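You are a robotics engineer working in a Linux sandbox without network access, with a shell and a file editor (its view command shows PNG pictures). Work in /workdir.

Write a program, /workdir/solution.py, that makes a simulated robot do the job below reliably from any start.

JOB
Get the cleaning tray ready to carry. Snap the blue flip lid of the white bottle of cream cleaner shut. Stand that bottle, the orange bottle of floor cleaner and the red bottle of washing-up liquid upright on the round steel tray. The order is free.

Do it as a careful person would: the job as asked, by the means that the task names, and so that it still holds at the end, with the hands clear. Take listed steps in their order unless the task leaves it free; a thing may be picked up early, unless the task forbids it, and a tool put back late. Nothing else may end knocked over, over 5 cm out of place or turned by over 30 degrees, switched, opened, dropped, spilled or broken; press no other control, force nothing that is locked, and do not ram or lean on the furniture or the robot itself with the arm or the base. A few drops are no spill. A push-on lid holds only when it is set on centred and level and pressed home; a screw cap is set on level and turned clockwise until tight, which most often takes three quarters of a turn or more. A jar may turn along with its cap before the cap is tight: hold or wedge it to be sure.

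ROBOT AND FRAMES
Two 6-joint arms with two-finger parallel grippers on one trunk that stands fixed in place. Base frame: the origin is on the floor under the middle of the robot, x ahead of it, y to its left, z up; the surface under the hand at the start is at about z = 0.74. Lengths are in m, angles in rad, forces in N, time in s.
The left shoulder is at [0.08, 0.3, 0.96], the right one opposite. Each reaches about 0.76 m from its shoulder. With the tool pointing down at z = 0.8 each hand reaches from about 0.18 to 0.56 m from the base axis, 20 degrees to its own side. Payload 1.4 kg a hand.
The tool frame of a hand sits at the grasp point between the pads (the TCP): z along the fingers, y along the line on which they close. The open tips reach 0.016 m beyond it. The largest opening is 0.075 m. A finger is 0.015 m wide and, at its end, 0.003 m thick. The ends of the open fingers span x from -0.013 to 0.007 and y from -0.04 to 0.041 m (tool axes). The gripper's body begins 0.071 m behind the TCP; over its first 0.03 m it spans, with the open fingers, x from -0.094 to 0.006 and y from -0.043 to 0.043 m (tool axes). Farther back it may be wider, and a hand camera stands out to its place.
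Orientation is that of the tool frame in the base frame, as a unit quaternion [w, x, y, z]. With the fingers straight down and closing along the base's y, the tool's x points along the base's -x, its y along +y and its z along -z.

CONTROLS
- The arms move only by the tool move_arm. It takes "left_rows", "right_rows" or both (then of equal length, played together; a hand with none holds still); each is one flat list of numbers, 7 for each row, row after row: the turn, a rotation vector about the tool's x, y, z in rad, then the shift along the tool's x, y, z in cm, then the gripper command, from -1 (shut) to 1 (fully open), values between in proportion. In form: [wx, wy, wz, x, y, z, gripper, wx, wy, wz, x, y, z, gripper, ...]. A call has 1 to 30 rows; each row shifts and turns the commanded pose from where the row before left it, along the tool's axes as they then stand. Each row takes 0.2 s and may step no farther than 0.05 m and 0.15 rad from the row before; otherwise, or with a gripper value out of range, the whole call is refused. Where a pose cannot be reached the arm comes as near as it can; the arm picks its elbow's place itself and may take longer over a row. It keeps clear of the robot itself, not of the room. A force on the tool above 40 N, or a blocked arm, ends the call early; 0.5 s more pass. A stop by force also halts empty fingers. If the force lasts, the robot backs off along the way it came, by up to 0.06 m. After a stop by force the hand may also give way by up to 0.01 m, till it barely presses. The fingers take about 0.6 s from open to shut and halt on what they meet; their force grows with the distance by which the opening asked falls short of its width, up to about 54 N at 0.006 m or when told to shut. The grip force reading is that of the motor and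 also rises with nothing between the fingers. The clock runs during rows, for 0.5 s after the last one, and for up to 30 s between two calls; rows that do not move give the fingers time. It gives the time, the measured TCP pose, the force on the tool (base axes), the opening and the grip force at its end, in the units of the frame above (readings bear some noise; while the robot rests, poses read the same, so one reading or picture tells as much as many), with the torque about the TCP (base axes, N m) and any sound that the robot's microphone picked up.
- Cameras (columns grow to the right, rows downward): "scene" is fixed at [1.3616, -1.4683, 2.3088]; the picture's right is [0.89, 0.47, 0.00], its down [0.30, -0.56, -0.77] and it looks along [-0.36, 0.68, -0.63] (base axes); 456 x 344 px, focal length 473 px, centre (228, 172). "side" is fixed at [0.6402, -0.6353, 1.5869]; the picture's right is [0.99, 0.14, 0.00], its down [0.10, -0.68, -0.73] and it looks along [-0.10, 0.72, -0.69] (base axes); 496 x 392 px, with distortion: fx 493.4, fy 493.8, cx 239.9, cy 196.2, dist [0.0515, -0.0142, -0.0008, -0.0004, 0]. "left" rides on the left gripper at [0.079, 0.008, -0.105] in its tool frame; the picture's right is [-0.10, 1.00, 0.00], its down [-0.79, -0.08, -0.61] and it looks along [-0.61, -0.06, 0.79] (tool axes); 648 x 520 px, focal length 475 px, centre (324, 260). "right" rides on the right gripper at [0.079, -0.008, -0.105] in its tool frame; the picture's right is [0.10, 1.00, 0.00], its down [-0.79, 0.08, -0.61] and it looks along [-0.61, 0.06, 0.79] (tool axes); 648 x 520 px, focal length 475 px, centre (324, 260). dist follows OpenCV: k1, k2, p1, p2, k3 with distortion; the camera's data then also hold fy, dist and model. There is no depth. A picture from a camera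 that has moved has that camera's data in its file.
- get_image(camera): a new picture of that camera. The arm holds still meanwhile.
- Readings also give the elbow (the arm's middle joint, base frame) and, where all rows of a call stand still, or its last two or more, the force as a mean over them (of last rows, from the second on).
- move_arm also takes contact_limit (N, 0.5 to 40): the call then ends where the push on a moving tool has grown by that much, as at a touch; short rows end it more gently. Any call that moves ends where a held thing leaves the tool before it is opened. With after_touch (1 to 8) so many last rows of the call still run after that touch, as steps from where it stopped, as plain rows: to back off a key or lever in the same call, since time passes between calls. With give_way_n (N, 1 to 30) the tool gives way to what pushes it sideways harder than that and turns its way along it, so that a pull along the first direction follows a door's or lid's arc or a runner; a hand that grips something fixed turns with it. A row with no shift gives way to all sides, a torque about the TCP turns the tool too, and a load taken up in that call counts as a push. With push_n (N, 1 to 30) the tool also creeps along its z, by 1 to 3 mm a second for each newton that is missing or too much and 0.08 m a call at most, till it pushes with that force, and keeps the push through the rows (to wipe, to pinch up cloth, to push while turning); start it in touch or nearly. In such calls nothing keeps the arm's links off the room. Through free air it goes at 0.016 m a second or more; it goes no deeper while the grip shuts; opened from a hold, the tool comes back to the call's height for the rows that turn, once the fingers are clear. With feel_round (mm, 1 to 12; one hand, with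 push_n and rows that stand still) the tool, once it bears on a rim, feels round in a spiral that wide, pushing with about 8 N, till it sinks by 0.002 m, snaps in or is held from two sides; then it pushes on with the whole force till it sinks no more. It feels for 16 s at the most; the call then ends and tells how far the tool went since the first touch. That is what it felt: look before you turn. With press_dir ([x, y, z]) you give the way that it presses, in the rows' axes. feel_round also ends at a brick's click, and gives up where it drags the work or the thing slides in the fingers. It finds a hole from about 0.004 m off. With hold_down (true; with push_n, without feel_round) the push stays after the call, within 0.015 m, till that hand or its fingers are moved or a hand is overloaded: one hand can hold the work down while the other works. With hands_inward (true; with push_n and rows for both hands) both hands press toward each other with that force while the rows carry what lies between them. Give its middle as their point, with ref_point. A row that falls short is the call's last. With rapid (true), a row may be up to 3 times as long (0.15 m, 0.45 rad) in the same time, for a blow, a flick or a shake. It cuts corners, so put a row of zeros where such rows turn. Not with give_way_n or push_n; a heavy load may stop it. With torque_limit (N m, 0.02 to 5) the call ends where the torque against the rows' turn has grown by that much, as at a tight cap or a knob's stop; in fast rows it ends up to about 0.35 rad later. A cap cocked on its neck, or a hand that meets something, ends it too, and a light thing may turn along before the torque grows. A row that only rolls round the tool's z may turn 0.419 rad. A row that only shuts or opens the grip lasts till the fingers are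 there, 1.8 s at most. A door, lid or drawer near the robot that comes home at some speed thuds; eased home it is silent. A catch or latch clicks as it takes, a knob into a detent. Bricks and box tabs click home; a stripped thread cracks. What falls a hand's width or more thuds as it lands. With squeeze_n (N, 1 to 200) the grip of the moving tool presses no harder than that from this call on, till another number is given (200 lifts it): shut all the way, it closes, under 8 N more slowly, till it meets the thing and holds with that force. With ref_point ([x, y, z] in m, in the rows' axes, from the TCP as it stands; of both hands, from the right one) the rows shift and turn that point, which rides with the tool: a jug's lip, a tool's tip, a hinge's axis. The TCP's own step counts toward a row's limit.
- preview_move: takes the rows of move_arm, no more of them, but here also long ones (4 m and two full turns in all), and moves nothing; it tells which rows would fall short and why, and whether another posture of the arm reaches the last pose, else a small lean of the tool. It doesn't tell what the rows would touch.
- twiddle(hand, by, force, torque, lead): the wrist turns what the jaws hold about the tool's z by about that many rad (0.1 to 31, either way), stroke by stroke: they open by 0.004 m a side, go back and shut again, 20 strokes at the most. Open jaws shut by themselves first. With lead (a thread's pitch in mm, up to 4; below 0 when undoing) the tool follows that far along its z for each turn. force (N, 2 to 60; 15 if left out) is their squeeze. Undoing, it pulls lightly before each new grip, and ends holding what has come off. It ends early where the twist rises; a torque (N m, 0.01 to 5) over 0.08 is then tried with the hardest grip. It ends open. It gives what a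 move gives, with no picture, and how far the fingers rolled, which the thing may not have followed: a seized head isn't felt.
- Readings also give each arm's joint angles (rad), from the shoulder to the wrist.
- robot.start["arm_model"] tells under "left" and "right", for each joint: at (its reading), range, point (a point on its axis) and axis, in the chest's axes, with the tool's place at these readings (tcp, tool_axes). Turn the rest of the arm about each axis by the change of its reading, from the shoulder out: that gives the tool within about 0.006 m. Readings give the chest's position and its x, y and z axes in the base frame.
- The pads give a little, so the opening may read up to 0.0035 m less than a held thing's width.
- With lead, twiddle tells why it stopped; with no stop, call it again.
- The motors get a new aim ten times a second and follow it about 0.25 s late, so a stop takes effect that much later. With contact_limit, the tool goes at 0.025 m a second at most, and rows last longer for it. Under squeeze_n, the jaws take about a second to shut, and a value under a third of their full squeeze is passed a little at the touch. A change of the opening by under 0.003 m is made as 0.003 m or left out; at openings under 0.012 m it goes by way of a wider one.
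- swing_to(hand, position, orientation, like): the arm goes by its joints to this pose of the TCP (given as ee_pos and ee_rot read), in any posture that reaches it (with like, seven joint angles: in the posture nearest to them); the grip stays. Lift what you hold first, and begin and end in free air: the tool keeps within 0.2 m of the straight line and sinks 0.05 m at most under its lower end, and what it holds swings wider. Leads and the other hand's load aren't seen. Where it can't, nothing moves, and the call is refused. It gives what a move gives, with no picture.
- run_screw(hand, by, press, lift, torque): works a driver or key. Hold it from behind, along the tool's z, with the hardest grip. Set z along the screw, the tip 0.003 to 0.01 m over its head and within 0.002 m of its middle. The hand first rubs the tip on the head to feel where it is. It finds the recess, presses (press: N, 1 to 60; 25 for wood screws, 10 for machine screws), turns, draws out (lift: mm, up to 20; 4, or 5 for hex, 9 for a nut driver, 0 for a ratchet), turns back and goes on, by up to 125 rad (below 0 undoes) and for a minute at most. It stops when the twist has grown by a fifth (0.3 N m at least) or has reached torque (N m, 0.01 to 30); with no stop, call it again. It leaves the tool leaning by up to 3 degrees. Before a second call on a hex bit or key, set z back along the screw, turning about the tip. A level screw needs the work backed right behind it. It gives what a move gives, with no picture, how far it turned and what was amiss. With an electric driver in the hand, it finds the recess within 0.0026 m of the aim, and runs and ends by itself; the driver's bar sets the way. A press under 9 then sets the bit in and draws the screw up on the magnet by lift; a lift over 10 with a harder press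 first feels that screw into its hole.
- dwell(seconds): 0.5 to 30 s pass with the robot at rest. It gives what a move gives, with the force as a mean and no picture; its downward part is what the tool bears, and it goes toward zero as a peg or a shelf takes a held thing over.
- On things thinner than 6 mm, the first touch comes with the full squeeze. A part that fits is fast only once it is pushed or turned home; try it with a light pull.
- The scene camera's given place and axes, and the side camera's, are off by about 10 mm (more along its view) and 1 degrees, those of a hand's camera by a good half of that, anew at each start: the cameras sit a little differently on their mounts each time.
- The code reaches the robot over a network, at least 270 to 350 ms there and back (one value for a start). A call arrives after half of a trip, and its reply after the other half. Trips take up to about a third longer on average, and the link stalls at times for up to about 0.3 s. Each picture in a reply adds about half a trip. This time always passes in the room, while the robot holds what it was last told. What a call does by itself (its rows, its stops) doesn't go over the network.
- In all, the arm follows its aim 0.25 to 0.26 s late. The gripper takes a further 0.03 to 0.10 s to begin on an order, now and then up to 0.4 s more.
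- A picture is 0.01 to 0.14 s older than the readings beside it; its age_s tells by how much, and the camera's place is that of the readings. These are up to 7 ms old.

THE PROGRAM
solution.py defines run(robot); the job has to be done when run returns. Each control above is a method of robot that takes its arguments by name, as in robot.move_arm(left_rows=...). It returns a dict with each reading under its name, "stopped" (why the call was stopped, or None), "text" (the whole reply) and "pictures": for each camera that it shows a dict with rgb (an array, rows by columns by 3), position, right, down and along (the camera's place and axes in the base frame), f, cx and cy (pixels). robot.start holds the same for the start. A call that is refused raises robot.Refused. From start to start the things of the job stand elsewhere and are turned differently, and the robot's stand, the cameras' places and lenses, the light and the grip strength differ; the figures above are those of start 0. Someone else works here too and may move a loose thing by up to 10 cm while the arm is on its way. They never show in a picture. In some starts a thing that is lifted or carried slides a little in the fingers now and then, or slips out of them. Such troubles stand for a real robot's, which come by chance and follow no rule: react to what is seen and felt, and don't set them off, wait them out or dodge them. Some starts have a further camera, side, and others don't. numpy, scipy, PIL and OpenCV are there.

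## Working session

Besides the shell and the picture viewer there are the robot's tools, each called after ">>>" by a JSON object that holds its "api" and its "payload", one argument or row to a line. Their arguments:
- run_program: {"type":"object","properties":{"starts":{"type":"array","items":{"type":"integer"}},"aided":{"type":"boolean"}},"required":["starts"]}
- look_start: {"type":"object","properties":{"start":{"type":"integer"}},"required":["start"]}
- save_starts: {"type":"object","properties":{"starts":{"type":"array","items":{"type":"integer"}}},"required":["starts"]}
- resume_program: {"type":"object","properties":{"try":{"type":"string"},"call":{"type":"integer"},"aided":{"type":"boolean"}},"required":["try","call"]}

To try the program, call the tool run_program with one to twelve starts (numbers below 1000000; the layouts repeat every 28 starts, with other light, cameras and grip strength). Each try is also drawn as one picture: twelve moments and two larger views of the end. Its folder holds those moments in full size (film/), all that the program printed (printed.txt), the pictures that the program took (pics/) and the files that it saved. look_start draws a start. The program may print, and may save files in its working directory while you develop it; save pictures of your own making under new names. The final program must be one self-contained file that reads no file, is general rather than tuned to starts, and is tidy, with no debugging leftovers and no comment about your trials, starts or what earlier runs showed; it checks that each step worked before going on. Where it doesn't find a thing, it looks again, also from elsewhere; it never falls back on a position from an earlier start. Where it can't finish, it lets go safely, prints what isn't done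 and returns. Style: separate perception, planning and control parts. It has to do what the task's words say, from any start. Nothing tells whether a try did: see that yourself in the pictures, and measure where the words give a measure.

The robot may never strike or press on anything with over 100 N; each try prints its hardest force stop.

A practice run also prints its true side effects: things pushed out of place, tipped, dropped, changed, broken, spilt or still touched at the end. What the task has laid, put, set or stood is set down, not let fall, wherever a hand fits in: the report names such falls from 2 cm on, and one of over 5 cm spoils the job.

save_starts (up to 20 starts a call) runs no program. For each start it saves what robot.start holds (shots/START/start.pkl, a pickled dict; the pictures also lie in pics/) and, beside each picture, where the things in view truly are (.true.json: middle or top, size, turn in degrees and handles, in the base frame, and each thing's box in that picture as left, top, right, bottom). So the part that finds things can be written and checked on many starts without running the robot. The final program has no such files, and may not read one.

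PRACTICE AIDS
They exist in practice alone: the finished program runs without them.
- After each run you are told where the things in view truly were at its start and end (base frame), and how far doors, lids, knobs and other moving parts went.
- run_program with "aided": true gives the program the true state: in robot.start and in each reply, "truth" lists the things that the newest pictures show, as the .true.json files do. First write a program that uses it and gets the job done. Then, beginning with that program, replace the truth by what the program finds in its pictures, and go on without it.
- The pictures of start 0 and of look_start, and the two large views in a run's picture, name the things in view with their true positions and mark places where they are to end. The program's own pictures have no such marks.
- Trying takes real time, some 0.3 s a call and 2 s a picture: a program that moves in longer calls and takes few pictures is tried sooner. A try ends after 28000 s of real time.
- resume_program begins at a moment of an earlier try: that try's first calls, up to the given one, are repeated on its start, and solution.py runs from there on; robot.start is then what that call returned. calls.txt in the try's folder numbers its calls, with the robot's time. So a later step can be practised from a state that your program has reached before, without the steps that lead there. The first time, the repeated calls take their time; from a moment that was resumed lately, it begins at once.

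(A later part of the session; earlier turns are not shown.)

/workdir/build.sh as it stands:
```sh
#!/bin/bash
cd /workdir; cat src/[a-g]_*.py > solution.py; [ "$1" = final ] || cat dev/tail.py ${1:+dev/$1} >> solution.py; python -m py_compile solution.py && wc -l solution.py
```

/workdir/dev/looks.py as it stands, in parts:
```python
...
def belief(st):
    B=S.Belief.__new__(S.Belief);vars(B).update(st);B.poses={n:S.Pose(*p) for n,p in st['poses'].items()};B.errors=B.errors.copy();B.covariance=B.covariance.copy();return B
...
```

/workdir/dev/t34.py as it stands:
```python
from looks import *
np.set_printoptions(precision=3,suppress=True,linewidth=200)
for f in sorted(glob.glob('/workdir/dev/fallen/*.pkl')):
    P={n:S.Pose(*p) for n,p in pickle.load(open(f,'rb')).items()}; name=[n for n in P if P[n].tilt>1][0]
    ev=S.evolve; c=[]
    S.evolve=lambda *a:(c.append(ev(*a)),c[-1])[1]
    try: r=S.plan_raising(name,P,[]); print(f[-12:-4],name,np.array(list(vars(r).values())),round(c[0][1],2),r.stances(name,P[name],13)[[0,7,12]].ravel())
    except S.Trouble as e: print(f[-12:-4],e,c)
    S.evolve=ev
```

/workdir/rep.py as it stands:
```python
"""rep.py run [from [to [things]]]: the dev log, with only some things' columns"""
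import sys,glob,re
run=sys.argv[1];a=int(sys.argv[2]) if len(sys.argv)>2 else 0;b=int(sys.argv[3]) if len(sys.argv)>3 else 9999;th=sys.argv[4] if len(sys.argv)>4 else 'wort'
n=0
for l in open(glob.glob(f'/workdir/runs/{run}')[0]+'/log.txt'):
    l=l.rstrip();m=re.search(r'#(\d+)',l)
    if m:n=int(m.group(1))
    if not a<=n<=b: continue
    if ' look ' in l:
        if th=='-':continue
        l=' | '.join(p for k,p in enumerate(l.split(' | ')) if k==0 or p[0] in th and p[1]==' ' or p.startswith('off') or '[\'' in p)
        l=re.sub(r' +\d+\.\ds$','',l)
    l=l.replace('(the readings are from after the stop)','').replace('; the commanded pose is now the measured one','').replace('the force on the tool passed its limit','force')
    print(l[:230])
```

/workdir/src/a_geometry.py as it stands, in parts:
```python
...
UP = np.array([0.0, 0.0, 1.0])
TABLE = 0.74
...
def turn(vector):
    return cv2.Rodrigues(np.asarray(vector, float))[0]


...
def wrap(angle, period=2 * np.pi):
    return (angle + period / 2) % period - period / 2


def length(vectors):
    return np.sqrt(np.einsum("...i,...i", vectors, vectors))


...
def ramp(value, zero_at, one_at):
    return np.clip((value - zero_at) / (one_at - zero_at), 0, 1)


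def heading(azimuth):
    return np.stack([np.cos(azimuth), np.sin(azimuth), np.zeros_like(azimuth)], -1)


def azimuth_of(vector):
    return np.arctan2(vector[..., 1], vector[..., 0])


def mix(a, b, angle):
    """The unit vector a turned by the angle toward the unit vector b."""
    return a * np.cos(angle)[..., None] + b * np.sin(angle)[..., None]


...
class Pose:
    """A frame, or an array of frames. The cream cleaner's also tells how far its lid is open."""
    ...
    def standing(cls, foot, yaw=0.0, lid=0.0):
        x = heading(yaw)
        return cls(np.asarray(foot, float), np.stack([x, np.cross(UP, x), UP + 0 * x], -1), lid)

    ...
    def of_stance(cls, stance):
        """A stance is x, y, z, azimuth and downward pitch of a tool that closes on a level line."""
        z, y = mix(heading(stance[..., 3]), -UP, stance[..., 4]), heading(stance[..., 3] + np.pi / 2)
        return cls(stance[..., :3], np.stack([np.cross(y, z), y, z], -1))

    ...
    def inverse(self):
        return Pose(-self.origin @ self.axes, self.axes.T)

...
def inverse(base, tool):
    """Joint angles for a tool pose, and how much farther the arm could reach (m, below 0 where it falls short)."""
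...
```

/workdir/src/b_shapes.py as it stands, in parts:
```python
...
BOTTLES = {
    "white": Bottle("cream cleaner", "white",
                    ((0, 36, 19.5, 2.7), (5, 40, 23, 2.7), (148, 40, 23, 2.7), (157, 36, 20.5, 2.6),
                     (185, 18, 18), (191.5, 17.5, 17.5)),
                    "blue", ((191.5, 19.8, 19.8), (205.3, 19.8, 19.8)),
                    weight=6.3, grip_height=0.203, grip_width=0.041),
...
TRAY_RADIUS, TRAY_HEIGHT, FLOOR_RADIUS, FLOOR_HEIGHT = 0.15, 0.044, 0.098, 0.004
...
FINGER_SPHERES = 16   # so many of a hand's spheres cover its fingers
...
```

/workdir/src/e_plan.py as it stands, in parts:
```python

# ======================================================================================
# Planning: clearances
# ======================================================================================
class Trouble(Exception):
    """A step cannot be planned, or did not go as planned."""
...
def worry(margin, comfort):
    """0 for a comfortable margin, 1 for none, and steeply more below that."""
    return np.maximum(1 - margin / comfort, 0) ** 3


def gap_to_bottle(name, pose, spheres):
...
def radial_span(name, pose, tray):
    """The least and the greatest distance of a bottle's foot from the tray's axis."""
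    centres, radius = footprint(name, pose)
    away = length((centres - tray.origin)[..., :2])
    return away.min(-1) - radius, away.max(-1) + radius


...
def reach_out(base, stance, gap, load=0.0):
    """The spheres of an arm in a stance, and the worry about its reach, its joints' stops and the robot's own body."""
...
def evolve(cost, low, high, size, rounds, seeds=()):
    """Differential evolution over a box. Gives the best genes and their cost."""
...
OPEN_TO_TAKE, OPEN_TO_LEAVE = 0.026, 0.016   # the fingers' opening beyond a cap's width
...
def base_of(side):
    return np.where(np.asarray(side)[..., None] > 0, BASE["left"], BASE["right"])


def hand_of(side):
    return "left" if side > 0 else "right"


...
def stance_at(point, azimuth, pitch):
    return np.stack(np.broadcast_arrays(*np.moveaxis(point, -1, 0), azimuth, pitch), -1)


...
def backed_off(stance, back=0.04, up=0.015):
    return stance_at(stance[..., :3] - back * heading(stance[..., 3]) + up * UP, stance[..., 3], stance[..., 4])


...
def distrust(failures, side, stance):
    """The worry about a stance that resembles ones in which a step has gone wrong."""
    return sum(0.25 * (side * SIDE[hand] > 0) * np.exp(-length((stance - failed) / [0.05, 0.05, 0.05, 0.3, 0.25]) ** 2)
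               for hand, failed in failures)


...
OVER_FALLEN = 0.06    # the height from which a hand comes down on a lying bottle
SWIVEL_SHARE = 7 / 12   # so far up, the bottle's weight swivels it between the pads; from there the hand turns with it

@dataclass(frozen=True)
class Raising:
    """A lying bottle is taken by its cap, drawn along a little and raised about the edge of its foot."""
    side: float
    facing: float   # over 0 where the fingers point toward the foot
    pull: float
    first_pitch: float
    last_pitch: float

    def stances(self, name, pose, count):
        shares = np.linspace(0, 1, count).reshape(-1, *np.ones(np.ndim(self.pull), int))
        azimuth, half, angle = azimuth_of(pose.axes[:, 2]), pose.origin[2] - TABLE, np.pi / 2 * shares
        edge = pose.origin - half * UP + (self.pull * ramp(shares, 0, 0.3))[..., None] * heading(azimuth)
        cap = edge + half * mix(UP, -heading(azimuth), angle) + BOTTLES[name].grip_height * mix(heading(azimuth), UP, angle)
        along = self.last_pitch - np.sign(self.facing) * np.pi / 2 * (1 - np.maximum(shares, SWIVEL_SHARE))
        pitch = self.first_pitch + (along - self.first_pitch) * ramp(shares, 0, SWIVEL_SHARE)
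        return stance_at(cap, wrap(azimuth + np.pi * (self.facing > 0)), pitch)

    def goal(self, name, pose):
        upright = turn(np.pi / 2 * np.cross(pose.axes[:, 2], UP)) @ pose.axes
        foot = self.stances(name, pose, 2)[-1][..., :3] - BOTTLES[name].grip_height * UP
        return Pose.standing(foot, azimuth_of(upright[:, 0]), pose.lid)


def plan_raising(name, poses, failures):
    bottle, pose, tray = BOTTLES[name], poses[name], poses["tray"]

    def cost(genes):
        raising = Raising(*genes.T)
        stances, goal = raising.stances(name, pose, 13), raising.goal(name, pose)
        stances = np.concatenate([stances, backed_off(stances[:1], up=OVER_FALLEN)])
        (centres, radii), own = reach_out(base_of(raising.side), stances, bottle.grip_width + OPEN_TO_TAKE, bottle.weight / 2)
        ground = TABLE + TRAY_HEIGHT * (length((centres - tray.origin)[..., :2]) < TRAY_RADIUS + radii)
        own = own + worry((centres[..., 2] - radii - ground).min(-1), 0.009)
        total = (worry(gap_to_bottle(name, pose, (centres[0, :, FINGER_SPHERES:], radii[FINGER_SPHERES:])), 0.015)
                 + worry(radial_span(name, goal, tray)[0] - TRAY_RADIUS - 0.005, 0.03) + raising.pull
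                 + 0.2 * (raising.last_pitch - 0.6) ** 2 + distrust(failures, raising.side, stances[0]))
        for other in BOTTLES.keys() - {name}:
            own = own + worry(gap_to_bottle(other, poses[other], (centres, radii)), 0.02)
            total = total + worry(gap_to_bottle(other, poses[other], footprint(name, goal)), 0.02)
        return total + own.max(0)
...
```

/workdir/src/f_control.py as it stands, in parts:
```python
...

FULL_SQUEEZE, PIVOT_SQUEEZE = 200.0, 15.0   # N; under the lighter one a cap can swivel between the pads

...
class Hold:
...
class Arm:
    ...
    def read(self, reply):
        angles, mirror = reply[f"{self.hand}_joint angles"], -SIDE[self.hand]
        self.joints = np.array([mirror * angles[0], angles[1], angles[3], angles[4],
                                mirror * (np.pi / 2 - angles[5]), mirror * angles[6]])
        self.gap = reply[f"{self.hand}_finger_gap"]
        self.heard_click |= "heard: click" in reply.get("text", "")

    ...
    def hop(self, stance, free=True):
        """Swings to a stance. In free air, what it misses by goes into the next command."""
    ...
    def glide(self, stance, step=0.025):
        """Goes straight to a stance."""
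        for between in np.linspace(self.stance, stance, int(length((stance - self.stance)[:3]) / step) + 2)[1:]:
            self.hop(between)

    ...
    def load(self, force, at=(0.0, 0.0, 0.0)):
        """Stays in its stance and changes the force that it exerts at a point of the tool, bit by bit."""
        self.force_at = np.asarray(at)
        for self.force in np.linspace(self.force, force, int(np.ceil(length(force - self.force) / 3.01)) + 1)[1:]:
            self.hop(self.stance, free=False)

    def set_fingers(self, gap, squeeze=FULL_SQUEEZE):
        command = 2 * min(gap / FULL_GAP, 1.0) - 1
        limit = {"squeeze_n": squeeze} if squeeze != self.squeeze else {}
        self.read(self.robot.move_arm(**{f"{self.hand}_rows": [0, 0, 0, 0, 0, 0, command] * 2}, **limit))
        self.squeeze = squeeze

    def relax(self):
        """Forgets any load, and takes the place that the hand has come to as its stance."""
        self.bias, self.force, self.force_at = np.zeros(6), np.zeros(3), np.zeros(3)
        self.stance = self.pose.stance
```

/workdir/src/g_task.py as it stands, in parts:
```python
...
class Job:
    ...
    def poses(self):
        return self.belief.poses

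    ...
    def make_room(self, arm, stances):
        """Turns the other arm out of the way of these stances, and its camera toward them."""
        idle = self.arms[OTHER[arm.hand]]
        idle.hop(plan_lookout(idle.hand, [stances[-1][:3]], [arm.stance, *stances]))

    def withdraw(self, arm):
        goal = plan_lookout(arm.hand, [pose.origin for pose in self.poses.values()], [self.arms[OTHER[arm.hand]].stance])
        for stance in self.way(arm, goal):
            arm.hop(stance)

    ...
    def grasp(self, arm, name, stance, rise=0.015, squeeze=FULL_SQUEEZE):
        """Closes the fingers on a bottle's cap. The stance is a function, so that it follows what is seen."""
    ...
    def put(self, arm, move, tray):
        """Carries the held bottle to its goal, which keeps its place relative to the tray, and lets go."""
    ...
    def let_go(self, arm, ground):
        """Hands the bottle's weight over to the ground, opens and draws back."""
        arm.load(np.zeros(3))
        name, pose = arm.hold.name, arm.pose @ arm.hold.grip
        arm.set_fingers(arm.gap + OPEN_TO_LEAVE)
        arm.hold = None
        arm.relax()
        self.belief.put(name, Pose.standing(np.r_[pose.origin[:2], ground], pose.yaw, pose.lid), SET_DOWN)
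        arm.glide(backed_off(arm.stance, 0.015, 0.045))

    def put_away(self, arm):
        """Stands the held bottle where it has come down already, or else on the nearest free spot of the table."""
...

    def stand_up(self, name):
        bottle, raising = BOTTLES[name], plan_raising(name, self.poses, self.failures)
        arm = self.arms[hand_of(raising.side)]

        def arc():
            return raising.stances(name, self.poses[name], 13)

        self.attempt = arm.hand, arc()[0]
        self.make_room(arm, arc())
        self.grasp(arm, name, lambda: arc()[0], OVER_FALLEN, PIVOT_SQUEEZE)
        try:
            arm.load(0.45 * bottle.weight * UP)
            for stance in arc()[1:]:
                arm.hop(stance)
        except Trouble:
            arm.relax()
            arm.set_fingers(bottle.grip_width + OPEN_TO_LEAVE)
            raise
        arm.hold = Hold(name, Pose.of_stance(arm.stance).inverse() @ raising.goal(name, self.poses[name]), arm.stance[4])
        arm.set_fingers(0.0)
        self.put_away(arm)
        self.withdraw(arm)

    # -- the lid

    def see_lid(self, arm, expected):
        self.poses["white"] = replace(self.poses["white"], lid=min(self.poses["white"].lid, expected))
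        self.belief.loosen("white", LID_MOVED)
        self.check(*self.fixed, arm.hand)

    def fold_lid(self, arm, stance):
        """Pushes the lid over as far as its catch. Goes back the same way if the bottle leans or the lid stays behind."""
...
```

```bash
cd /workdir; python - <<'E'
s=open('src/e_plan.py').read(); a=s.index('@dataclass(frozen=True)\nclass Raising'); b=s.index('# ======================================================================================\n# Planning: the lid')
s=s[:a]+'''@dataclass(frozen=True)
class Raising:
    """A lying bottle is taken by its cap, drawn along a little and raised about the edge of its foot."""
    side: float
    facing: float   # over 0 where the fingers point toward the foot
    pull: float
    veer: float     # how far the cap is swung round the foot on the way up
    first_pitch: float
    last_pitch: float

    def arc(self, name, pose, count=13):
        """The places of the bottle's foot on its way up, and the hand's stances."""
        shares = np.linspace(0, 1, count).reshape(-1, *np.ones(np.ndim(self.pull), int))
        early, angle = ramp(shares, 0, SWIVEL_SHARE), np.pi / 2 * shares
        lying, half = azimuth_of(pose.axes[:, 2]), pose.origin[2] - TABLE
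        azimuth = lying + self.veer * early
        edge = pose.origin - half * UP + (self.pull * early)[..., None] * heading(lying)
        feet = edge + half * mix(UP, -heading(azimuth), angle)
        caps = feet + BOTTLES[name].grip_height * mix(heading(azimuth), UP, angle)
        rigid = self.last_pitch - np.sign(self.facing) * np.pi / 2 * (1 - np.maximum(shares, SWIVEL_SHARE))
        pitch = self.first_pitch + (rigid - self.first_pitch) * early
        return feet, stance_at(caps, wrap(lying + np.pi * (self.facing > 0)) + self.veer * early, pitch)

    def goal(self, name, pose):
        upright = turn(np.pi / 2 * np.cross(pose.axes[:, 2], UP)) @ pose.axes
        return Pose.standing(self.arc(name, pose, 2)[0][-1], azimuth_of(upright[:, 0]) + self.veer, pose.lid)


def plan_raising(name, poses, failures):
    bottle, pose, tray = BOTTLES[name], poses[name], poses["tray"]

    def cost(genes):
        raising = Raising(*genes.T)
        (feet, stances), goal = raising.arc(name, pose), raising.goal(name, pose)
        body = np.stack([feet + share * (stances[..., :3] - feet) for share in (0.15, 0.6)], -2)[2:], bottle.half_length
        stances = np.concatenate([stances, backed_off(stances[:1], up=OVER_FALLEN)])
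        (centres, radii), own = reach_out(base_of(raising.side), stances, bottle.grip_width + OPEN_TO_TAKE, bottle.weight / 2)
        ground = TABLE + TRAY_HEIGHT * (length((centres - tray.origin)[..., :2]) < TRAY_RADIUS + radii)
        total = (own.max(0) + worry((centres[..., 2] - radii - ground).min((0, -1)), 0.009)
                 + worry(gap_to_bottle(name, pose, (centres[0, :, FINGER_SPHERES:], radii[FINGER_SPHERES:])), 0.015)
                 + worry(radial_span(name, goal, tray)[0] - TRAY_RADIUS - 0.005, 0.03)
                 + raising.pull + 0.3 * raising.veer ** 2 + 0.2 * (raising.last_pitch - 0.6) ** 2
                 + distrust(failures, raising.side, stances[0]))
        return total + sum(worry(gap_to_bottle(other, poses[other], spheres).min(0), 0.02)
                           for other in BOTTLES if other != name for spheres in ((centres, radii), body))

    genes, least = evolve(cost, np.array([-1, -1, 0, -0.9, 0.5, 0]), np.array([1, 1, 0.15, 0.9, 1.6, 1.2]), 120, 60)
    if least > 2:
        raise Trouble(f"no hand can stand the {bottle.title} up")
    return Raising(*genes)


'''+s[b:]
open('src/e_plan.py','w').write(s)
s=open('src/g_task.py').read().replace('return raising.stances(name, self.poses[name], 13)','return raising.arc(name, self.poses[name])[1]'); open('src/g_task.py','w').write(s)
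E
sed -i 's/r.stances(name,P\[name\],13)/r.arc(name,P[name])[1]/' dev/t34.py; cd dev; python t34.py; cd ..; ./build.sh rx.py
```

```text
start199 orange [-0.599  0.483  0.037 -0.005  1.025  0.673] 0.04 [ 0.423 -0.13   0.77   0.321  1.025  0.499 -0.104  0.949  0.315  0.018  0.644 -0.057  0.981  0.315  0.673]
start203 no hand can stand the washing-up liquid up [(array([0.625, 0.513, 0.15 , 0.468, 0.684, 0.711]), np.float64(4.697552836317492))]
start204 red [0.085 0.976 0.009 0.009 1.157 0.645] 0.01 [ 0.435  0.433  0.778 -0.794  1.157  0.506  0.36   0.927 -0.785 -0.009  0.6    0.266  0.946 -0.785  0.645]
start210 orange [0.089 0.281 0.097 0.144 1.571 0.969] 0.13 [ 0.353  0.444  0.771 -0.909  1.571  0.353  0.415  0.95  -0.765  0.314  0.463  0.309  0.981 -0.765  0.969]
start211 orange [0.74  0.632 0.042 0.021 1.6   1.14 ] 0.14 [0.291 0.158 0.771 0.094 1.6   0.368 0.163 0.95  0.115 0.486 0.52  0.181 0.981 0.115 1.14 ]
start217 white [0.583 0.304 0.099 0.026 0.971 0.632] 0.1 [ 0.531  0.052  0.764 -1.006  0.971  0.528  0.051  0.916 -0.98  -0.022  0.6   -0.056  0.943 -0.98   0.632]
start220 red [0.798 0.278 0.022 0.006 1.054 0.748] 0.03 [0.392 0.194 0.765 0.069 1.054 0.471 0.199 0.918 0.076 0.093 0.601 0.209 0.946 0.076 0.748]
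start222 white [0.964 0.766 0.06  0.014 0.862 0.713] 0.06 [ 0.42   0.129  0.78  -0.923  0.862  0.45   0.087  0.926 -0.908  0.058  0.531 -0.017  0.943 -0.908  0.713]
1961 solution.py
```

>>> {"api": "resume_program", "payload": {
  "try": "032_start220",
  "call": 215,
  "aided": true
}}

```text
start 220: the program ran to its end; ended at 352 s after 101 calls; force stops 0; side effects: none; picture: runs/034_start220/film.png
truly, at the start (base frame, m): cream cleaner flip lid middle [0.777, -0.272, 0.964], turned to 110.0 degrees (shut 0.0, open 150.0); cream cleaner middle [0.778, -0.242, 0.843], turned 178.0 degrees; round tray middle [0.798, 0.144, 0.763], turned 28.0 degrees; cleaner bottle middle [0.57, -0.105, 0.864], turned 84.0 degrees; washing-up liquid middle [0.383, 0.136, 0.852], turned 16.0 degrees; lid middle [0.57, -0.105, 0.979], turned 84.0 degrees
truly, at the end (base frame, m): cream cleaner flip lid middle [0.777, -0.272, 0.964], turned to 110.0 degrees (shut 0.0, open 150.0); cream cleaner middle [0.778, -0.242, 0.843], turned 178.0 degrees; round tray middle [0.798, 0.143, 0.763], turned 28.0 degrees; cleaner bottle middle [0.57, -0.105, 0.864], turned 84.0 degrees; washing-up liquid middle [0.577, 0.174, 0.853], turned 76.0 degrees; lid middle [0.57, -0.105, 0.979], turned 84.0 degrees
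truly, parts that move: cream cleaner flip lid turns from 0 (shut) to 150 (open) degrees: 110 at the start, 110 to 110 on the way, 110 at the end
FROM (np.float64(0.0), '/workdir/runs/032_start220')
calls 101 cpu 9
```

>>> {"api": "resume_program", "payload": {
  "try": "032_start199",
  "call": 255,
  "aided": true
}}

```text
start 199: the program ran to its end; ended at 430 s after 122 calls; force stops 0; side effects: none; picture: runs/035_start199/film.png
truly, at the start (base frame, m): cream cleaner flip lid middle [0.54, 0.011, 0.964], turned to 110.0 degrees (shut 0.0, open 150.0); cream cleaner middle [0.532, 0.04, 0.843], turned -166.0 degrees; round tray middle [0.757, -0.26, 0.763], turned -58.0 degrees; cleaner bottle middle [0.581, 0.139, 0.864], turned -62.0 degrees; washing-up liquid middle [0.771, 0.192, 0.852], turned -72.0 degrees; lid middle [0.581, 0.139, 0.979], turned -62.0 degrees
truly, at the end (base frame, m): cream cleaner flip lid middle [0.54, 0.011, 0.964], turned to 110.0 degrees (shut 0.0, open 150.0); cream cleaner middle [0.532, 0.04, 0.843], turned -166.0 degrees; round tray middle [0.757, -0.26, 0.763], turned -58.0 degrees; cleaner bottle middle [0.62, -0.054, 0.864], turned -71.0 degrees; washing-up liquid middle [0.771, 0.192, 0.852], turned -72.0 degrees; lid middle [0.62, -0.054, 0.979], turned -71.0 degrees
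truly, parts that move: cream cleaner flip lid turns from 0 (shut) to 150 (open) degrees: 110 at the start, 110 to 110 on the way, 110 at the end
FROM (np.float64(0.0), '/workdir/runs/032_start199')
calls 122 cpu 12
```

>>> {"api": "resume_program", "payload": {
  "try": "032_start222",
  "call": 239,
  "aided": true
}}

```text
start 222: the program ran to its end; ended at 402 s after 110 calls; force stops 0; side effects: none; picture: runs/036_start222/film.png
truly, at the start (base frame, m): cream cleaner flip lid middle [0.451, 0.019, 0.964], turned to 110.0 degrees (shut 0.0, open 150.0); cream cleaner middle [0.463, 0.047, 0.843], turned 157.0 degrees; round tray middle [0.689, -0.173, 0.763], turned -2.0 degrees; cleaner bottle middle [0.565, 0.111, 0.864], turned 93.0 degrees; washing-up liquid middle [0.626, 0.256, 0.852], turned -82.0 degrees; lid middle [0.565, 0.111, 0.979], turned 93.0 degrees
truly, at the end (base frame, m): cream cleaner flip lid middle [0.522, -0.01, 0.95], turned to -0.0 degrees (shut 0.0, open 150.0); cream cleaner middle [0.522, -0.011, 0.843], turned 147.0 degrees; round tray middle [0.689, -0.173, 0.763], turned -2.0 degrees; cleaner bottle middle [0.565, 0.111, 0.864], turned 93.0 degrees; washing-up liquid middle [0.626, 0.256, 0.852], turned -82.0 degrees; lid middle [0.565, 0.111, 0.979], turned 93.0 degrees
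truly, parts that move: cream cleaner flip lid turns from 0 (shut) to 150 (open) degrees: 110 at the start, -0 to 110 on the way, -0 at the end
FROM (np.float64(0.0), '/workdir/runs/032_start222')
calls 110 cpu 8
```

>>> {"api": "resume_program", "payload": {
  "try": "032_start210",
  "call": 172,
  "aided": true
}}

```text
start 210: the program ran to its end; ended at 442 s after 206 calls; force stops 0; side effects: none; picture: runs/037_start210/film.png
truly, at the start (base frame, m): cream cleaner flip lid middle [0.535, 0.047, 0.964], turned to 110.0 degrees (shut 0.0, open 150.0); cream cleaner middle [0.553, 0.023, 0.843], turned 36.0 degrees; round tray middle [0.691, 0.296, 0.763], turned 93.0 degrees; cleaner bottle middle [0.326, 0.121, 0.864], turned -2.0 degrees; washing-up liquid middle [0.177, 0.505, 0.852], turned 137.0 degrees; lid middle [0.326, 0.121, 0.979], turned -2.0 degrees
truly, at the end (base frame, m): cream cleaner flip lid middle [0.535, 0.047, 0.964], turned to 110.0 degrees (shut 0.0, open 150.0); cream cleaner middle [0.553, 0.023, 0.843], turned 36.0 degrees; round tray middle [0.687, 0.294, 0.763], turned 93.0 degrees; cleaner bottle middle [0.459, 0.299, 0.864], turned 34.0 degrees; washing-up liquid middle [0.177, 0.505, 0.852], turned 137.0 degrees; lid middle [0.459, 0.299, 0.979], turned 34.0 degrees
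truly, parts that move: cream cleaner flip lid turns from 0 (shut) to 150 (open) degrees: 110 at the start, 110 to 110 on the way, 110 at the end
FROM (np.float64(0.0), '/workdir/runs/032_start210')
Trouble: the bottle slipped out.
calls 206 cpu 67
```

```bash
cd /workdir; for x in 034_start220:r 035_start199:o 036_start222:w 037_start210:o; do echo "=== $x"; python rep.py ${x%:*} 28 999 ${x#*:} | sed -E 's/ gap [0-9.]+ mid/ mid/; s/ F \[.*//' | awk '/arc/{n++; if(n%13!=8 && n%13!=10 && n%13!=12&& n%13!=0 && n%13!=1) next} {print}' | cut -c1-150; done
```

```text
=== 034_start220:r
  #29 look sdl | r s0.76/253 3,-3,-0 y0 t90/90 | off [ 1 -2  0] h0.83
#30 t=288 load 0->2 gap 0.0304 off [ 3.303 -2.952  1.053]
  #32 arc [0.392 0.195 0.765 0.067 1.181] off [ 3. -2.  1.] mid [0.482, 0.203, 0.765] tilt 90
  #46 arc [0.47  0.199 0.919 0.078 0.094] off [ -3.   2. -11.] mid [0.52, 0.212, 0.848] tilt 31
  #50 arc [0.519 0.203 0.94  0.078 0.356] off [-4.  2. -8.] mid [0.547, 0.213, 0.856] tilt 15
  #54 arc [0.573 0.207 0.947 0.078 0.618] off [1. 0. 2.] mid [0.588, 0.214, 0.867] tilt 1
  #56 arc [0.6   0.21  0.946 0.078 0.749] off [ 3. -0.  4.] mid [0.606, 0.215, 0.865] tilt 5
#57 t=310 put_away
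  #62 look sdlr | r s0.73/344 3,-1,-2 y2 t6/6 | off [19  4  9] h0.82
#62 t=312 load 2->5 gap 0.0299 off [19.009  4.399  9.279]
#63 t=315 put
  #69 look sdlr | r s0.71/349 3,-1,-1 y1 t3/3 | off [ 7 -2 18] h0.81
  #76 look sdlr | r s0.73/343 3,-1,-1 y1 | off [ 2 -1  4] h0.82
  #83 look sdlr | r s0.68/348 3,-2,-1 y1 | off [-1 -1  0] h0.81
#86 t=336 load 5->0 gap 0.0299 off [0.259 0.243 2.719]
#91 t=342 withdraw
  #101 look sdlr | r s0.72/445 2,-1,-1 y-0
calls 101 cpu 9
=== 035_start199:o
  #28 look sdlr | o s0.70/450 7,-1,-1 y0 t90/90 | off [ 0 -1 -1] h0.89
  #34 look sdr | o s0.71/305 7,-1,-1 y0 t90/90 | off [1 1 1] h0.89
  #42 look sdr | o s0.68/231 6,-0,-1 y0 t90/90 | off [1 0 0] h0.82
#43 t=356 load 0->5 gap 0.0386 off [ 0.691  1.09  -1.085]
  #45 arc [ 0.423 -0.131  0.77   0.322  1.523] off [ 0.  2. -0.] mid [0.527, -0.093, 0.771] tilt 90
  #59 arc [ 0.479 -0.111  0.931  0.316  0.233] off [-5. -3. -8.] mid [0.542, -0.09, 0.851] tilt 40
  #63 arc [ 0.526 -0.095  0.964  0.316  0.149] off [-2. -2. -9.] mid [0.569, -0.081, 0.863] tilt 23
  #67 arc [ 0.584 -0.076  0.98   0.316  0.411] off [ -4.  -3. -11.] mid [0.599, -0.071, 0.866] tilt 7
  #69 arc [ 0.614 -0.067  0.983  0.316  0.542] off [ -5.  -3. -12.] mid [0.615, -0.066, 0.864] tilt 1
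  #72 arc [ 0.644 -0.057  0.981  0.316  0.673] off [-2.  0. -6.] mid [0.638, -0.055, 0.866] tilt 6
#73 t=382 put_away
  #78 look sdlr | o s0.64/328 7,-2,-0 y-0 t5/6 | off [11  5  1] h0.82
#78 t=384 load 5->10 gap 0.0385 off [11.437  5.376  1.212]
#80 t=388 put
  #86 look sdlr | o s0.62/322 7,-1,1 y-0 t3/3 | off [ 9  5 23] h0.89
  #93 look sdlr | o s0.65/325 6,-1,0 y0 | off [3 0 6] h0.89
  #101 look sdlr | o s0.61/323 7,-1,0 y0 | off [-2  1  4] h0.86
#104 t=411 load 10->0 gap 0.0385 off [ 1.035 -0.385  5.163]
#111 t=418 withdraw
  #122 look sdlr | o s0.66/461 6,-1,0 y0
calls 122 cpu 12
=== 036_start222:w
  #31 look sdl | w s0.72/269 -3,-2,1 y12 t90/90 L0/-0 | off [ 3 -1 -1] h0.77
  #37 look sdl | w s0.70/269 -3,-2,1 y11 t90/90 L0/-0 | off [ 0 -1 -2] h0.75
#38 t=332 load 0->3 gap 0.0426 off [ 1.376 -1.254 -0.358]
  #40 arc [ 0.421  0.129  0.78  -0.916  0.926] off [ 1. -1. -1.] mid [0.484, 0.051, 0.779] tilt 90
  #54 arc [ 0.451  0.087  0.926 -0.895  0.06 ] off [-1.  1. -3.] mid [0.495, 0.041, 0.838] tilt 43
  #58 arc [ 0.483  0.047  0.943 -0.895  0.322] off [ 1. -1.  4.] mid [0.512, 0.019, 0.847] tilt 28
  #62 arc [ 0.517  0.005  0.947 -0.895  0.584] off [ 2. -1.  7.] mid [0.529, -0.003, 0.847] tilt 13
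  #64 arc [ 0.533 -0.016  0.943 -0.895  0.715] off [ 3. -3. 10.] mid [0.538, -0.014, 0.845] tilt 5
#65 t=356 put_away
  #70 look sdlr | w s0.76/327 -3,-2,0 y1 t5/5 L1/0 | off [-7  4  2] h0.89
#70 t=358 load 3->6 gap 0.0415 off [-6.743  4.362  2.322]
#72 t=363 put
  #78 look sdlr | w s0.79/346 -3,-2,0 y0 t3/3 L0/0 | off [  0   7 -23] h0.87
  #85 look sdlr | w s0.78/353 -3,-2,1 y1 L0/0 | off [ 0  1 -7] h0.84
  #91 look sdlr | w s0.75/347 -4,-2,1 y1 L0/0 | off [-1  1  0] h0.85
#94 t=384 load 6->0 gap 0.0412 off [ 0.174 -0.302  3.685]
#100 t=392 withdraw
  #110 look sdlr | w s0.76/421 -4,-1,0 y0 L0/-0
calls 110 cpu 8
=== 037_start210:o
  #31 look sdl | o s0.77/222 -1,-1,-1 y-0 t90/90 | off [-1  0  0] h0.90
#32 t=245 load 0->5 gap 0.0385 off [-0.521 -0.171 -0.149]
  #34 arc [ 0.354  0.444  0.77  -0.915  1.6  ] off [-1.  0.  0.] mid [0.426, 0.352, 0.771] tilt 90
   #39 !! ['stopped (left hand): the held thing left the tool']
  #49 arc [ 0.346  0.424  0.931 -0.79   0.498] off [ 1. -2.  3.] mid [0.418, 0.355, 0.771] tilt 90
  #53 arc [ 0.374  0.394  0.964 -0.77   0.445] off [3. 3. 2.] mid [0.418, 0.355, 0.771] tilt 90
  #57 arc [ 0.418  0.352  0.98  -0.77   0.707] off [4. 3. 2.] mid [0.418, 0.355, 0.771] tilt 90
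  #59 arc [ 0.441  0.33   0.983 -0.77   0.838] off [2. 3. 3.] mid [0.418, 0.355, 0.771] tilt 90
  #61 arc [ 0.464  0.308  0.981 -0.77   0.969] off [0. 3. 1.] mid [0.418, 0.355, 0.771] tilt 90
#62 t=270 put_away
Trouble: the bottle slipped out.
  #74 look sdlr | o s0.00/0 46,-47,93 y4 t0/90 | off [2 0 1] h0.87 ['orange']
#74 t=277 withdraw
  #84 look sdlr | o s0.00/0 46,-47,93 y4 t0/90 | t s0.83/454 0,-0,-2 ['orange']
#84 t=290 survey
  #124 look sdlr | o s0.71/290 -2,-1,-0 y-1 t90/90
# 124 stand_up orange
  #133 look sdlr | o s0.70/331 -2,-1,-0 y-1 t90/90 | off [-1  0  0] h0.91
  #143 look sdlr | o s0.76/424 -2,-1,-0 y-1 t90/90 | off [-2 -1  0] h0.91
  #149 look sdl | o s0.81/267 -2,-1,-0 y-1 t90/90 | off [-1 -1 -1] h0.91
  #157 look sdl | o s0.79/229 -2,-1,-0 y-1 t90/90 | off [0 0 0] h0.89
#158 t=400 load 0->5 gap 0.0385 off [-1.383 -0.651 -1.523]
  #172 arc [ 0.337  0.431  0.911 -0.801  0.631] off [-3. -1. -2.] mid [0.395, 0.365, 0.843] tilt 48
  #176 arc [ 0.353  0.411  0.95  -0.775  0.313] off [-2.  4. -5.] mid [0.396, 0.364, 0.859] tilt 32
  #181 arc [ 0.395  0.37   0.974 -0.775  0.575] off [-3. -0. -6.] mid [0.417, 0.345, 0.866] tilt 12
  #183 arc [ 0.417  0.349  0.981 -0.775  0.706] off [-7.  0. -8.] mid [0.416, 0.341, 0.865] tilt 2
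  #185 arc [ 0.44   0.327  0.983 -0.775  0.837] off [-7. -3. -6.] mid [0.443, 0.313, 0.867] tilt 2
#188 t=425 put_away
  #193 look sdlr | o s0.84/335 -0,1,-0 y2 t3/3 | off [  8 -10   3] h0.90
#193 t=427 load 0->0 gap 0.0377 off [0. 0. 0.]
#196 t=433 withdraw
  #206 look sdlr | o s0.80/443 -1,-0,-0 y1
calls 206 cpu 67
```

```bash
cd /workdir; python - <<'E'
s=open('src/g_task.py').read(); a=s.index('    def stand_up(self'); b=s.index('    # -- the lid')
s=s[:a]+'''    def stand_up(self, name):
        """Raises a fallen bottle, gripped so lightly that its cap can swivel between the pads."""
        bottle, raising = BOTTLES[name], plan_raising(name, self.poses, self.failures)
        arm = self.arms[hand_of(raising.side)]

        def arc():
            return raising.arc(name, self.poses[name])[1]

        self.attempt = arm.hand, arc()[0]
        self.make_room(arm, arc())
        self.grasp(arm, name, lambda: arc()[0], OVER_FALLEN, 2.4 * bottle.weight)
        lying, *rising, upright = arc()
        arm.hold = Hold(name, Pose.of_stance(upright).inverse() @ raising.goal(name, self.poses[name]), upright[4])
        try:
            arm.load(0.45 * bottle.weight * UP)
            for stance in (*rising, upright):
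                arm.hop(stance)
        except Trouble:
            if not arm.has_dropped:
                arm.glide(lying)
            arm.release()
            raise
        arm.set_fingers(0.0)
        self.put_away(arm)
        self.withdraw(arm)

'''+s[b:]
s=s.replace('''        arm.set_fingers(arm.gap + OPEN_TO_LEAVE)
        arm.hold = None
        arm.relax()
        self.belief.put(name, Pose.standing(np.r_[pose.origin[:2], ground]''','''        arm.release()
        self.belief.put(name, Pose.standing(np.r_[pose.origin[:2], ground]''')
open('src/g_task.py','w').write(s)
s=open('src/f_control.py').read()
s=s.replace("FULL_SQUEEZE, PIVOT_SQUEEZE = 200.0, 15.0   # N; under the lighter one a cap can swivel between the pads","FULL_SQUEEZE = 200.0")
s=s.replace('''    def relax(self):''','''    def release(self):
        self.set_fingers(self.gap + OPEN_TO_LEAVE)
        self.hold = None
        self.relax()

    def relax(self):''')
open('src/f_control.py','w').write(s)
E
./build.sh rx.py
```

```text
1967 solution.py
```

>>> {"api": "resume_program", "payload": {
  "try": "032_start210",
  "call": 172,
  "aided": true
}}

```text
start 210: the program ran to its end; ended at 312 s after 107 calls; force stops 0; side effects: none; picture: runs/038_start210/film.png
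truly, at the start (base frame, m): cream cleaner flip lid middle [0.535, 0.047, 0.964], turned to 110.0 degrees (shut 0.0, open 150.0); cream cleaner middle [0.553, 0.023, 0.843], turned 36.0 degrees; round tray middle [0.691, 0.296, 0.763], turned 93.0 degrees; cleaner bottle middle [0.326, 0.121, 0.864], turned -2.0 degrees; washing-up liquid middle [0.177, 0.505, 0.852], turned 137.0 degrees; lid middle [0.326, 0.121, 0.979], turned -2.0 degrees
truly, at the end (base frame, m): cream cleaner flip lid middle [0.535, 0.047, 0.964], turned to 110.0 degrees (shut 0.0, open 150.0); cream cleaner middle [0.553, 0.023, 0.843], turned 36.0 degrees; round tray middle [0.687, 0.294, 0.763], turned 93.0 degrees; cleaner bottle middle [0.463, 0.305, 0.864], turned 92.0 degrees; washing-up liquid middle [0.177, 0.505, 0.852], turned 137.0 degrees; lid middle [0.463, 0.305, 0.98], turned 92.0 degrees
truly, parts that move: cream cleaner flip lid turns from 0 (shut) to 150 (open) degrees: 110 at the start, 110 to 110 on the way, 110 at the end
FROM (np.float64(0.0), '/workdir/runs/032_start210')
calls 107 cpu 10
```

>>> {"api": "resume_program", "payload": {
  "try": "032_start204",
  "call": 171,
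  "aided": true
}}

```text
start 204: the program ran to its end; ended at 288 s after 80 calls; force stops 0; side effects: washing-up liquid was let fall 5 cm into its place; picture: runs/039_start204/film.png
truly, at the start (base frame, m): cream cleaner flip lid middle [0.504, 0.051, 0.964], turned to 110.0 degrees (shut 0.0, open 150.0); cream cleaner middle [0.478, 0.035, 0.843], turned -59.0 degrees; round tray middle [0.742, 0.09, 0.763], turned -98.0 degrees; cleaner bottle middle [0.38, 0.227, 0.864], turned 23.0 degrees; washing-up liquid middle [0.354, 0.358, 0.852], turned -44.0 degrees; lid middle [0.38, 0.227, 0.979], turned 23.0 degrees
truly, at the end (base frame, m): cream cleaner flip lid middle [0.504, 0.051, 0.964], turned to 110.0 degrees (shut 0.0, open 150.0); cream cleaner middle [0.478, 0.035, 0.843], turned -59.0 degrees; round tray middle [0.744, 0.087, 0.763], turned -99.0 degrees; cleaner bottle middle [0.38, 0.227, 0.864], turned 23.0 degrees; washing-up liquid middle [0.616, 0.27, 0.853], turned -53.0 degrees; lid middle [0.38, 0.227, 0.979], turned 23.0 degrees
truly, parts that move: cream cleaner flip lid turns from 0 (shut) to 150 (open) degrees: 110 at the start, 110 to 110 on the way, 110 at the end
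FROM (np.float64(0.0), '/workdir/runs/032_start204')
calls 80 cpu 7
```

>>> {"api": "resume_program", "payload": {
  "try": "032_start211",
  "call": 159,
  "aided": true
}}

```text
start 211: the program ran to its end; ended at 309 s after 114 calls; force stops 0; side effects: none; picture: runs/040_start211/film.png
truly, at the start (base frame, m): cream cleaner flip lid middle [0.524, -0.166, 0.964], turned to 110.0 degrees (shut 0.0, open 150.0); cream cleaner middle [0.494, -0.162, 0.843], turned -98.0 degrees; round tray middle [0.735, 0.138, 0.763], turned 90.0 degrees; cleaner bottle middle [0.511, 0.184, 0.864], turned -96.0 degrees; washing-up liquid middle [0.354, 0.29, 0.852], turned -174.0 degrees; lid middle [0.511, 0.184, 0.979], turned -96.0 degrees
truly, at the end (base frame, m): cream cleaner flip lid middle [0.524, -0.166, 0.964], turned to 110.0 degrees (shut 0.0, open 150.0); cream cleaner middle [0.494, -0.162, 0.843], turned -98.0 degrees; round tray middle [0.735, 0.138, 0.763], turned 89.0 degrees; cleaner bottle middle [0.515, 0.193, 0.864], turned -102.0 degrees; washing-up liquid middle [0.354, 0.29, 0.852], turned -174.0 degrees; lid middle [0.515, 0.193, 0.979], turned -102.0 degrees
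truly, parts that move: cream cleaner flip lid turns from 0 (shut) to 150 (open) degrees: 110 at the start, 110 to 110 on the way, 110 at the end
FROM (np.float64(0.0), '/workdir/runs/032_start211')
calls 114 cpu 10
```

>>> {"api": "resume_program", "payload": {
  "try": "032_start217",
  "call": 238,
  "aided": true
}}

```text
start 217: the program ran to its end; ended at 356 s after 91 calls; force stops 0; side effects: cream cleaner was dropped, not set down; cream cleaner was let fall 11 cm into its place; picture: runs/041_start217/film.png
truly, at the start (base frame, m): cream cleaner flip lid middle [0.537, -0.025, 0.964], turned to 110.0 degrees (shut 0.0, open 150.0); cream cleaner middle [0.523, 0.002, 0.843], turned -151.0 degrees; round tray middle [0.758, -0.238, 0.763], turned 70.0 degrees; cleaner bottle middle [0.668, 0.162, 0.864], turned 93.0 degrees; washing-up liquid middle [0.797, 0.135, 0.852], turned -46.0 degrees; lid middle [0.668, 0.162, 0.979], turned 93.0 degrees
truly, at the end (base frame, m): cream cleaner flip lid middle [0.61, -0.073, 0.95], turned to -0.0 degrees (shut 0.0, open 150.0); cream cleaner middle [0.61, -0.074, 0.843], turned -139.0 degrees; round tray middle [0.758, -0.238, 0.763], turned 69.0 degrees; cleaner bottle middle [0.668, 0.162, 0.864], turned 93.0 degrees; washing-up liquid middle [0.797, 0.135, 0.852], turned -46.0 degrees; lid middle [0.668, 0.162, 0.979], turned 93.0 degrees
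truly, parts that move: cream cleaner flip lid turns from 0 (shut) to 150 (open) degrees: 110 at the start, -0 to 110 on the way, -0 at the end
FROM (np.float64(0.0), '/workdir/runs/032_start217')
calls 91 cpu 8
```

```bash
cd /workdir; for x in 039_start204:r 041_start217:w 038_start210:o; do echo "=== $x"; python rep.py ${x%:*} 28 999 ${x#*:} | sed -E 's/ gap [0-9.]+ mid/ mid/; s/ F \[.*//' | awk '/arc/{n++; if(n%13!=8 && n%13!=10 && n%13!=12&& n%13!=0 && n%13!=1) next} {print}' | cut -c1-150; done
```

```text
=== 039_start204:r
  #30 look sdl | r s0.72/298 -7,4,-1 y-18 t90/90 | off [-1  0 -1] h0.75
#31 t=243 load 0->2 gap 0.0302 off [-0.115  0.35  -1.196]
  #33 arc [ 0.437  0.434  0.778 -0.79   1.106] off [0. 1. 0.] mid [0.51, 0.363, 0.779] tilt 90
  #49 arc [ 0.509  0.36   0.927 -0.777 -0.01 ] off [-0.  0.  2.] mid [0.554, 0.336, 0.855] tilt 28
  #54 arc [ 0.546  0.324  0.945 -0.777  0.251] off [ 0.  0. -4.] mid [0.572, 0.315, 0.856] tilt 11
  #58 arc [ 0.585  0.285  0.949 -0.777  0.513] off [-5.  1. -8.] mid [0.595, 0.285, 0.854] tilt 2
  #60 arc [ 0.604  0.266  0.946 -0.777  0.644] off [-2.  1. -2.] mid [0.615, 0.269, 0.854] tilt 1
#61 t=269 put_away
  #66 look sdlr | r s0.70/341 -7,3,0 y1 | off [5 4 2] h0.76
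#66 t=270 load 0->0 gap 0.03 off [0. 0. 0.]
#69 t=277 withdraw
  #80 look sdlr | r s0.78/416 -8,3,-1 y0
calls 80 cpu 7
=== 041_start217:w
  #29 look sdlr | w s0.82/392 -3,0,1 y-1 t90/90 L0/0 | off [ 0 -4  1] h0.78
  #35 look sdl | w s0.89/240 -3,0,1 y-1 t90/90 L0/0 | off [ 1 -2  2] h0.86
  #43 look sdl | w s0.85/261 -3,0,1 y-1 t90/90 L0/0 | off [0 1 0] h0.82
#44 t=314 load 0->3 gap 0.0396 off [ 3.638 -1.271  0.626]
  #46 arc [ 0.53   0.054  0.764 -1.     0.884] off [ 4. -2.  1.] mid [0.587, -0.03, 0.763] tilt 90
  #60 arc [ 0.529  0.051  0.915 -0.975 -0.021] off [-1. -0. -3.] mid [0.55, 0.003, 0.839] tilt 29
  #64 arc [ 0.556  0.011  0.937 -0.975  0.24 ] off [-2. -0. -5.] mid [0.564, -0.018, 0.844] tilt 13
  #68 arc [ 0.586 -0.033  0.944 -0.975  0.502] off [-2.  3. -5.] mid [0.579, -0.034, 0.844] tilt 4
  #71 arc [ 0.601 -0.055  0.943 -0.975  0.633] off [ -6.   6. -23.] mid [0.607, -0.069, 0.844] tilt 3
#72 t=338 put_away
  #77 look sdlr | w s0.81/365 -2,1,-1 y-2 t3/3 L0/0 | off [ 1 -6  0] h0.93
#77 t=339 load 0->0 gap 0.0392 off [0. 0. 0.]
#80 t=345 withdraw
  #91 look sdlr | w s0.81/494 -3,1,-0 y-1 L0/-0
calls 91 cpu 8
=== 038_start210:o
  #31 look sdl | o s0.79/232 -1,-1,-1 y-1 t90/90 | off [ 0 -1  1] h0.89
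#32 t=245 load 0->5 gap 0.0382 off [-0.218 -0.081 -1.571]
  #34 arc [ 0.354  0.444  0.77  -0.916  1.328] off [ 0.  1. -0.] mid [0.426, 0.352, 0.771] tilt 90
  #48 arc [ 0.346  0.424  0.931 -0.794  0.459] off [-4.  2. -6.] mid [0.395, 0.367, 0.851] tilt 41
  #52 arc [ 0.375  0.394  0.964 -0.773  0.445] off [-3.  2. -7.] mid [0.409, 0.357, 0.863] tilt 23
  #56 arc [ 0.419  0.352  0.98  -0.773  0.707] off [-8. -3. -6.] mid [0.427, 0.328, 0.87] tilt 8
  #58 arc [ 0.441  0.33   0.983 -0.773  0.838] off [-4. -3. -3.] mid [0.447, 0.315, 0.874] tilt 2
  #60 arc [ 0.464  0.307  0.981 -0.773  0.969] off [-1. -5. -0.] mid [0.466, 0.3, 0.873] tilt 5
#61 t=269 put_away
  #66 look sdlr | o s0.83/336 0,-0,-0 y2 t5/5 | off [ 12 -13   8] h0.86
#66 t=270 load 5->10 gap 0.0377 off [ 11.692 -12.61    8.069]
#68 t=275 put
  #74 look sdlr | o s0.86/329 0,-0,1 y2 t3/3 | off [ 2 -5 16] h0.82
  #82 look sdlr | o s0.82/346 -0,0,0 y0 | off [ 1 -3  5] h0.93
  #89 look sdlr | o s0.79/345 -0,-1,0 y-1 | off [ 0 -2  0] h0.92
#92 t=297 load 10->0 gap 0.0377 off [ 2.69  -0.458  4.506]
#99 t=305 withdraw
  #107 look sdlr | o s0.80/457 -0,-1,-0 y-1
calls 107 cpu 10
```

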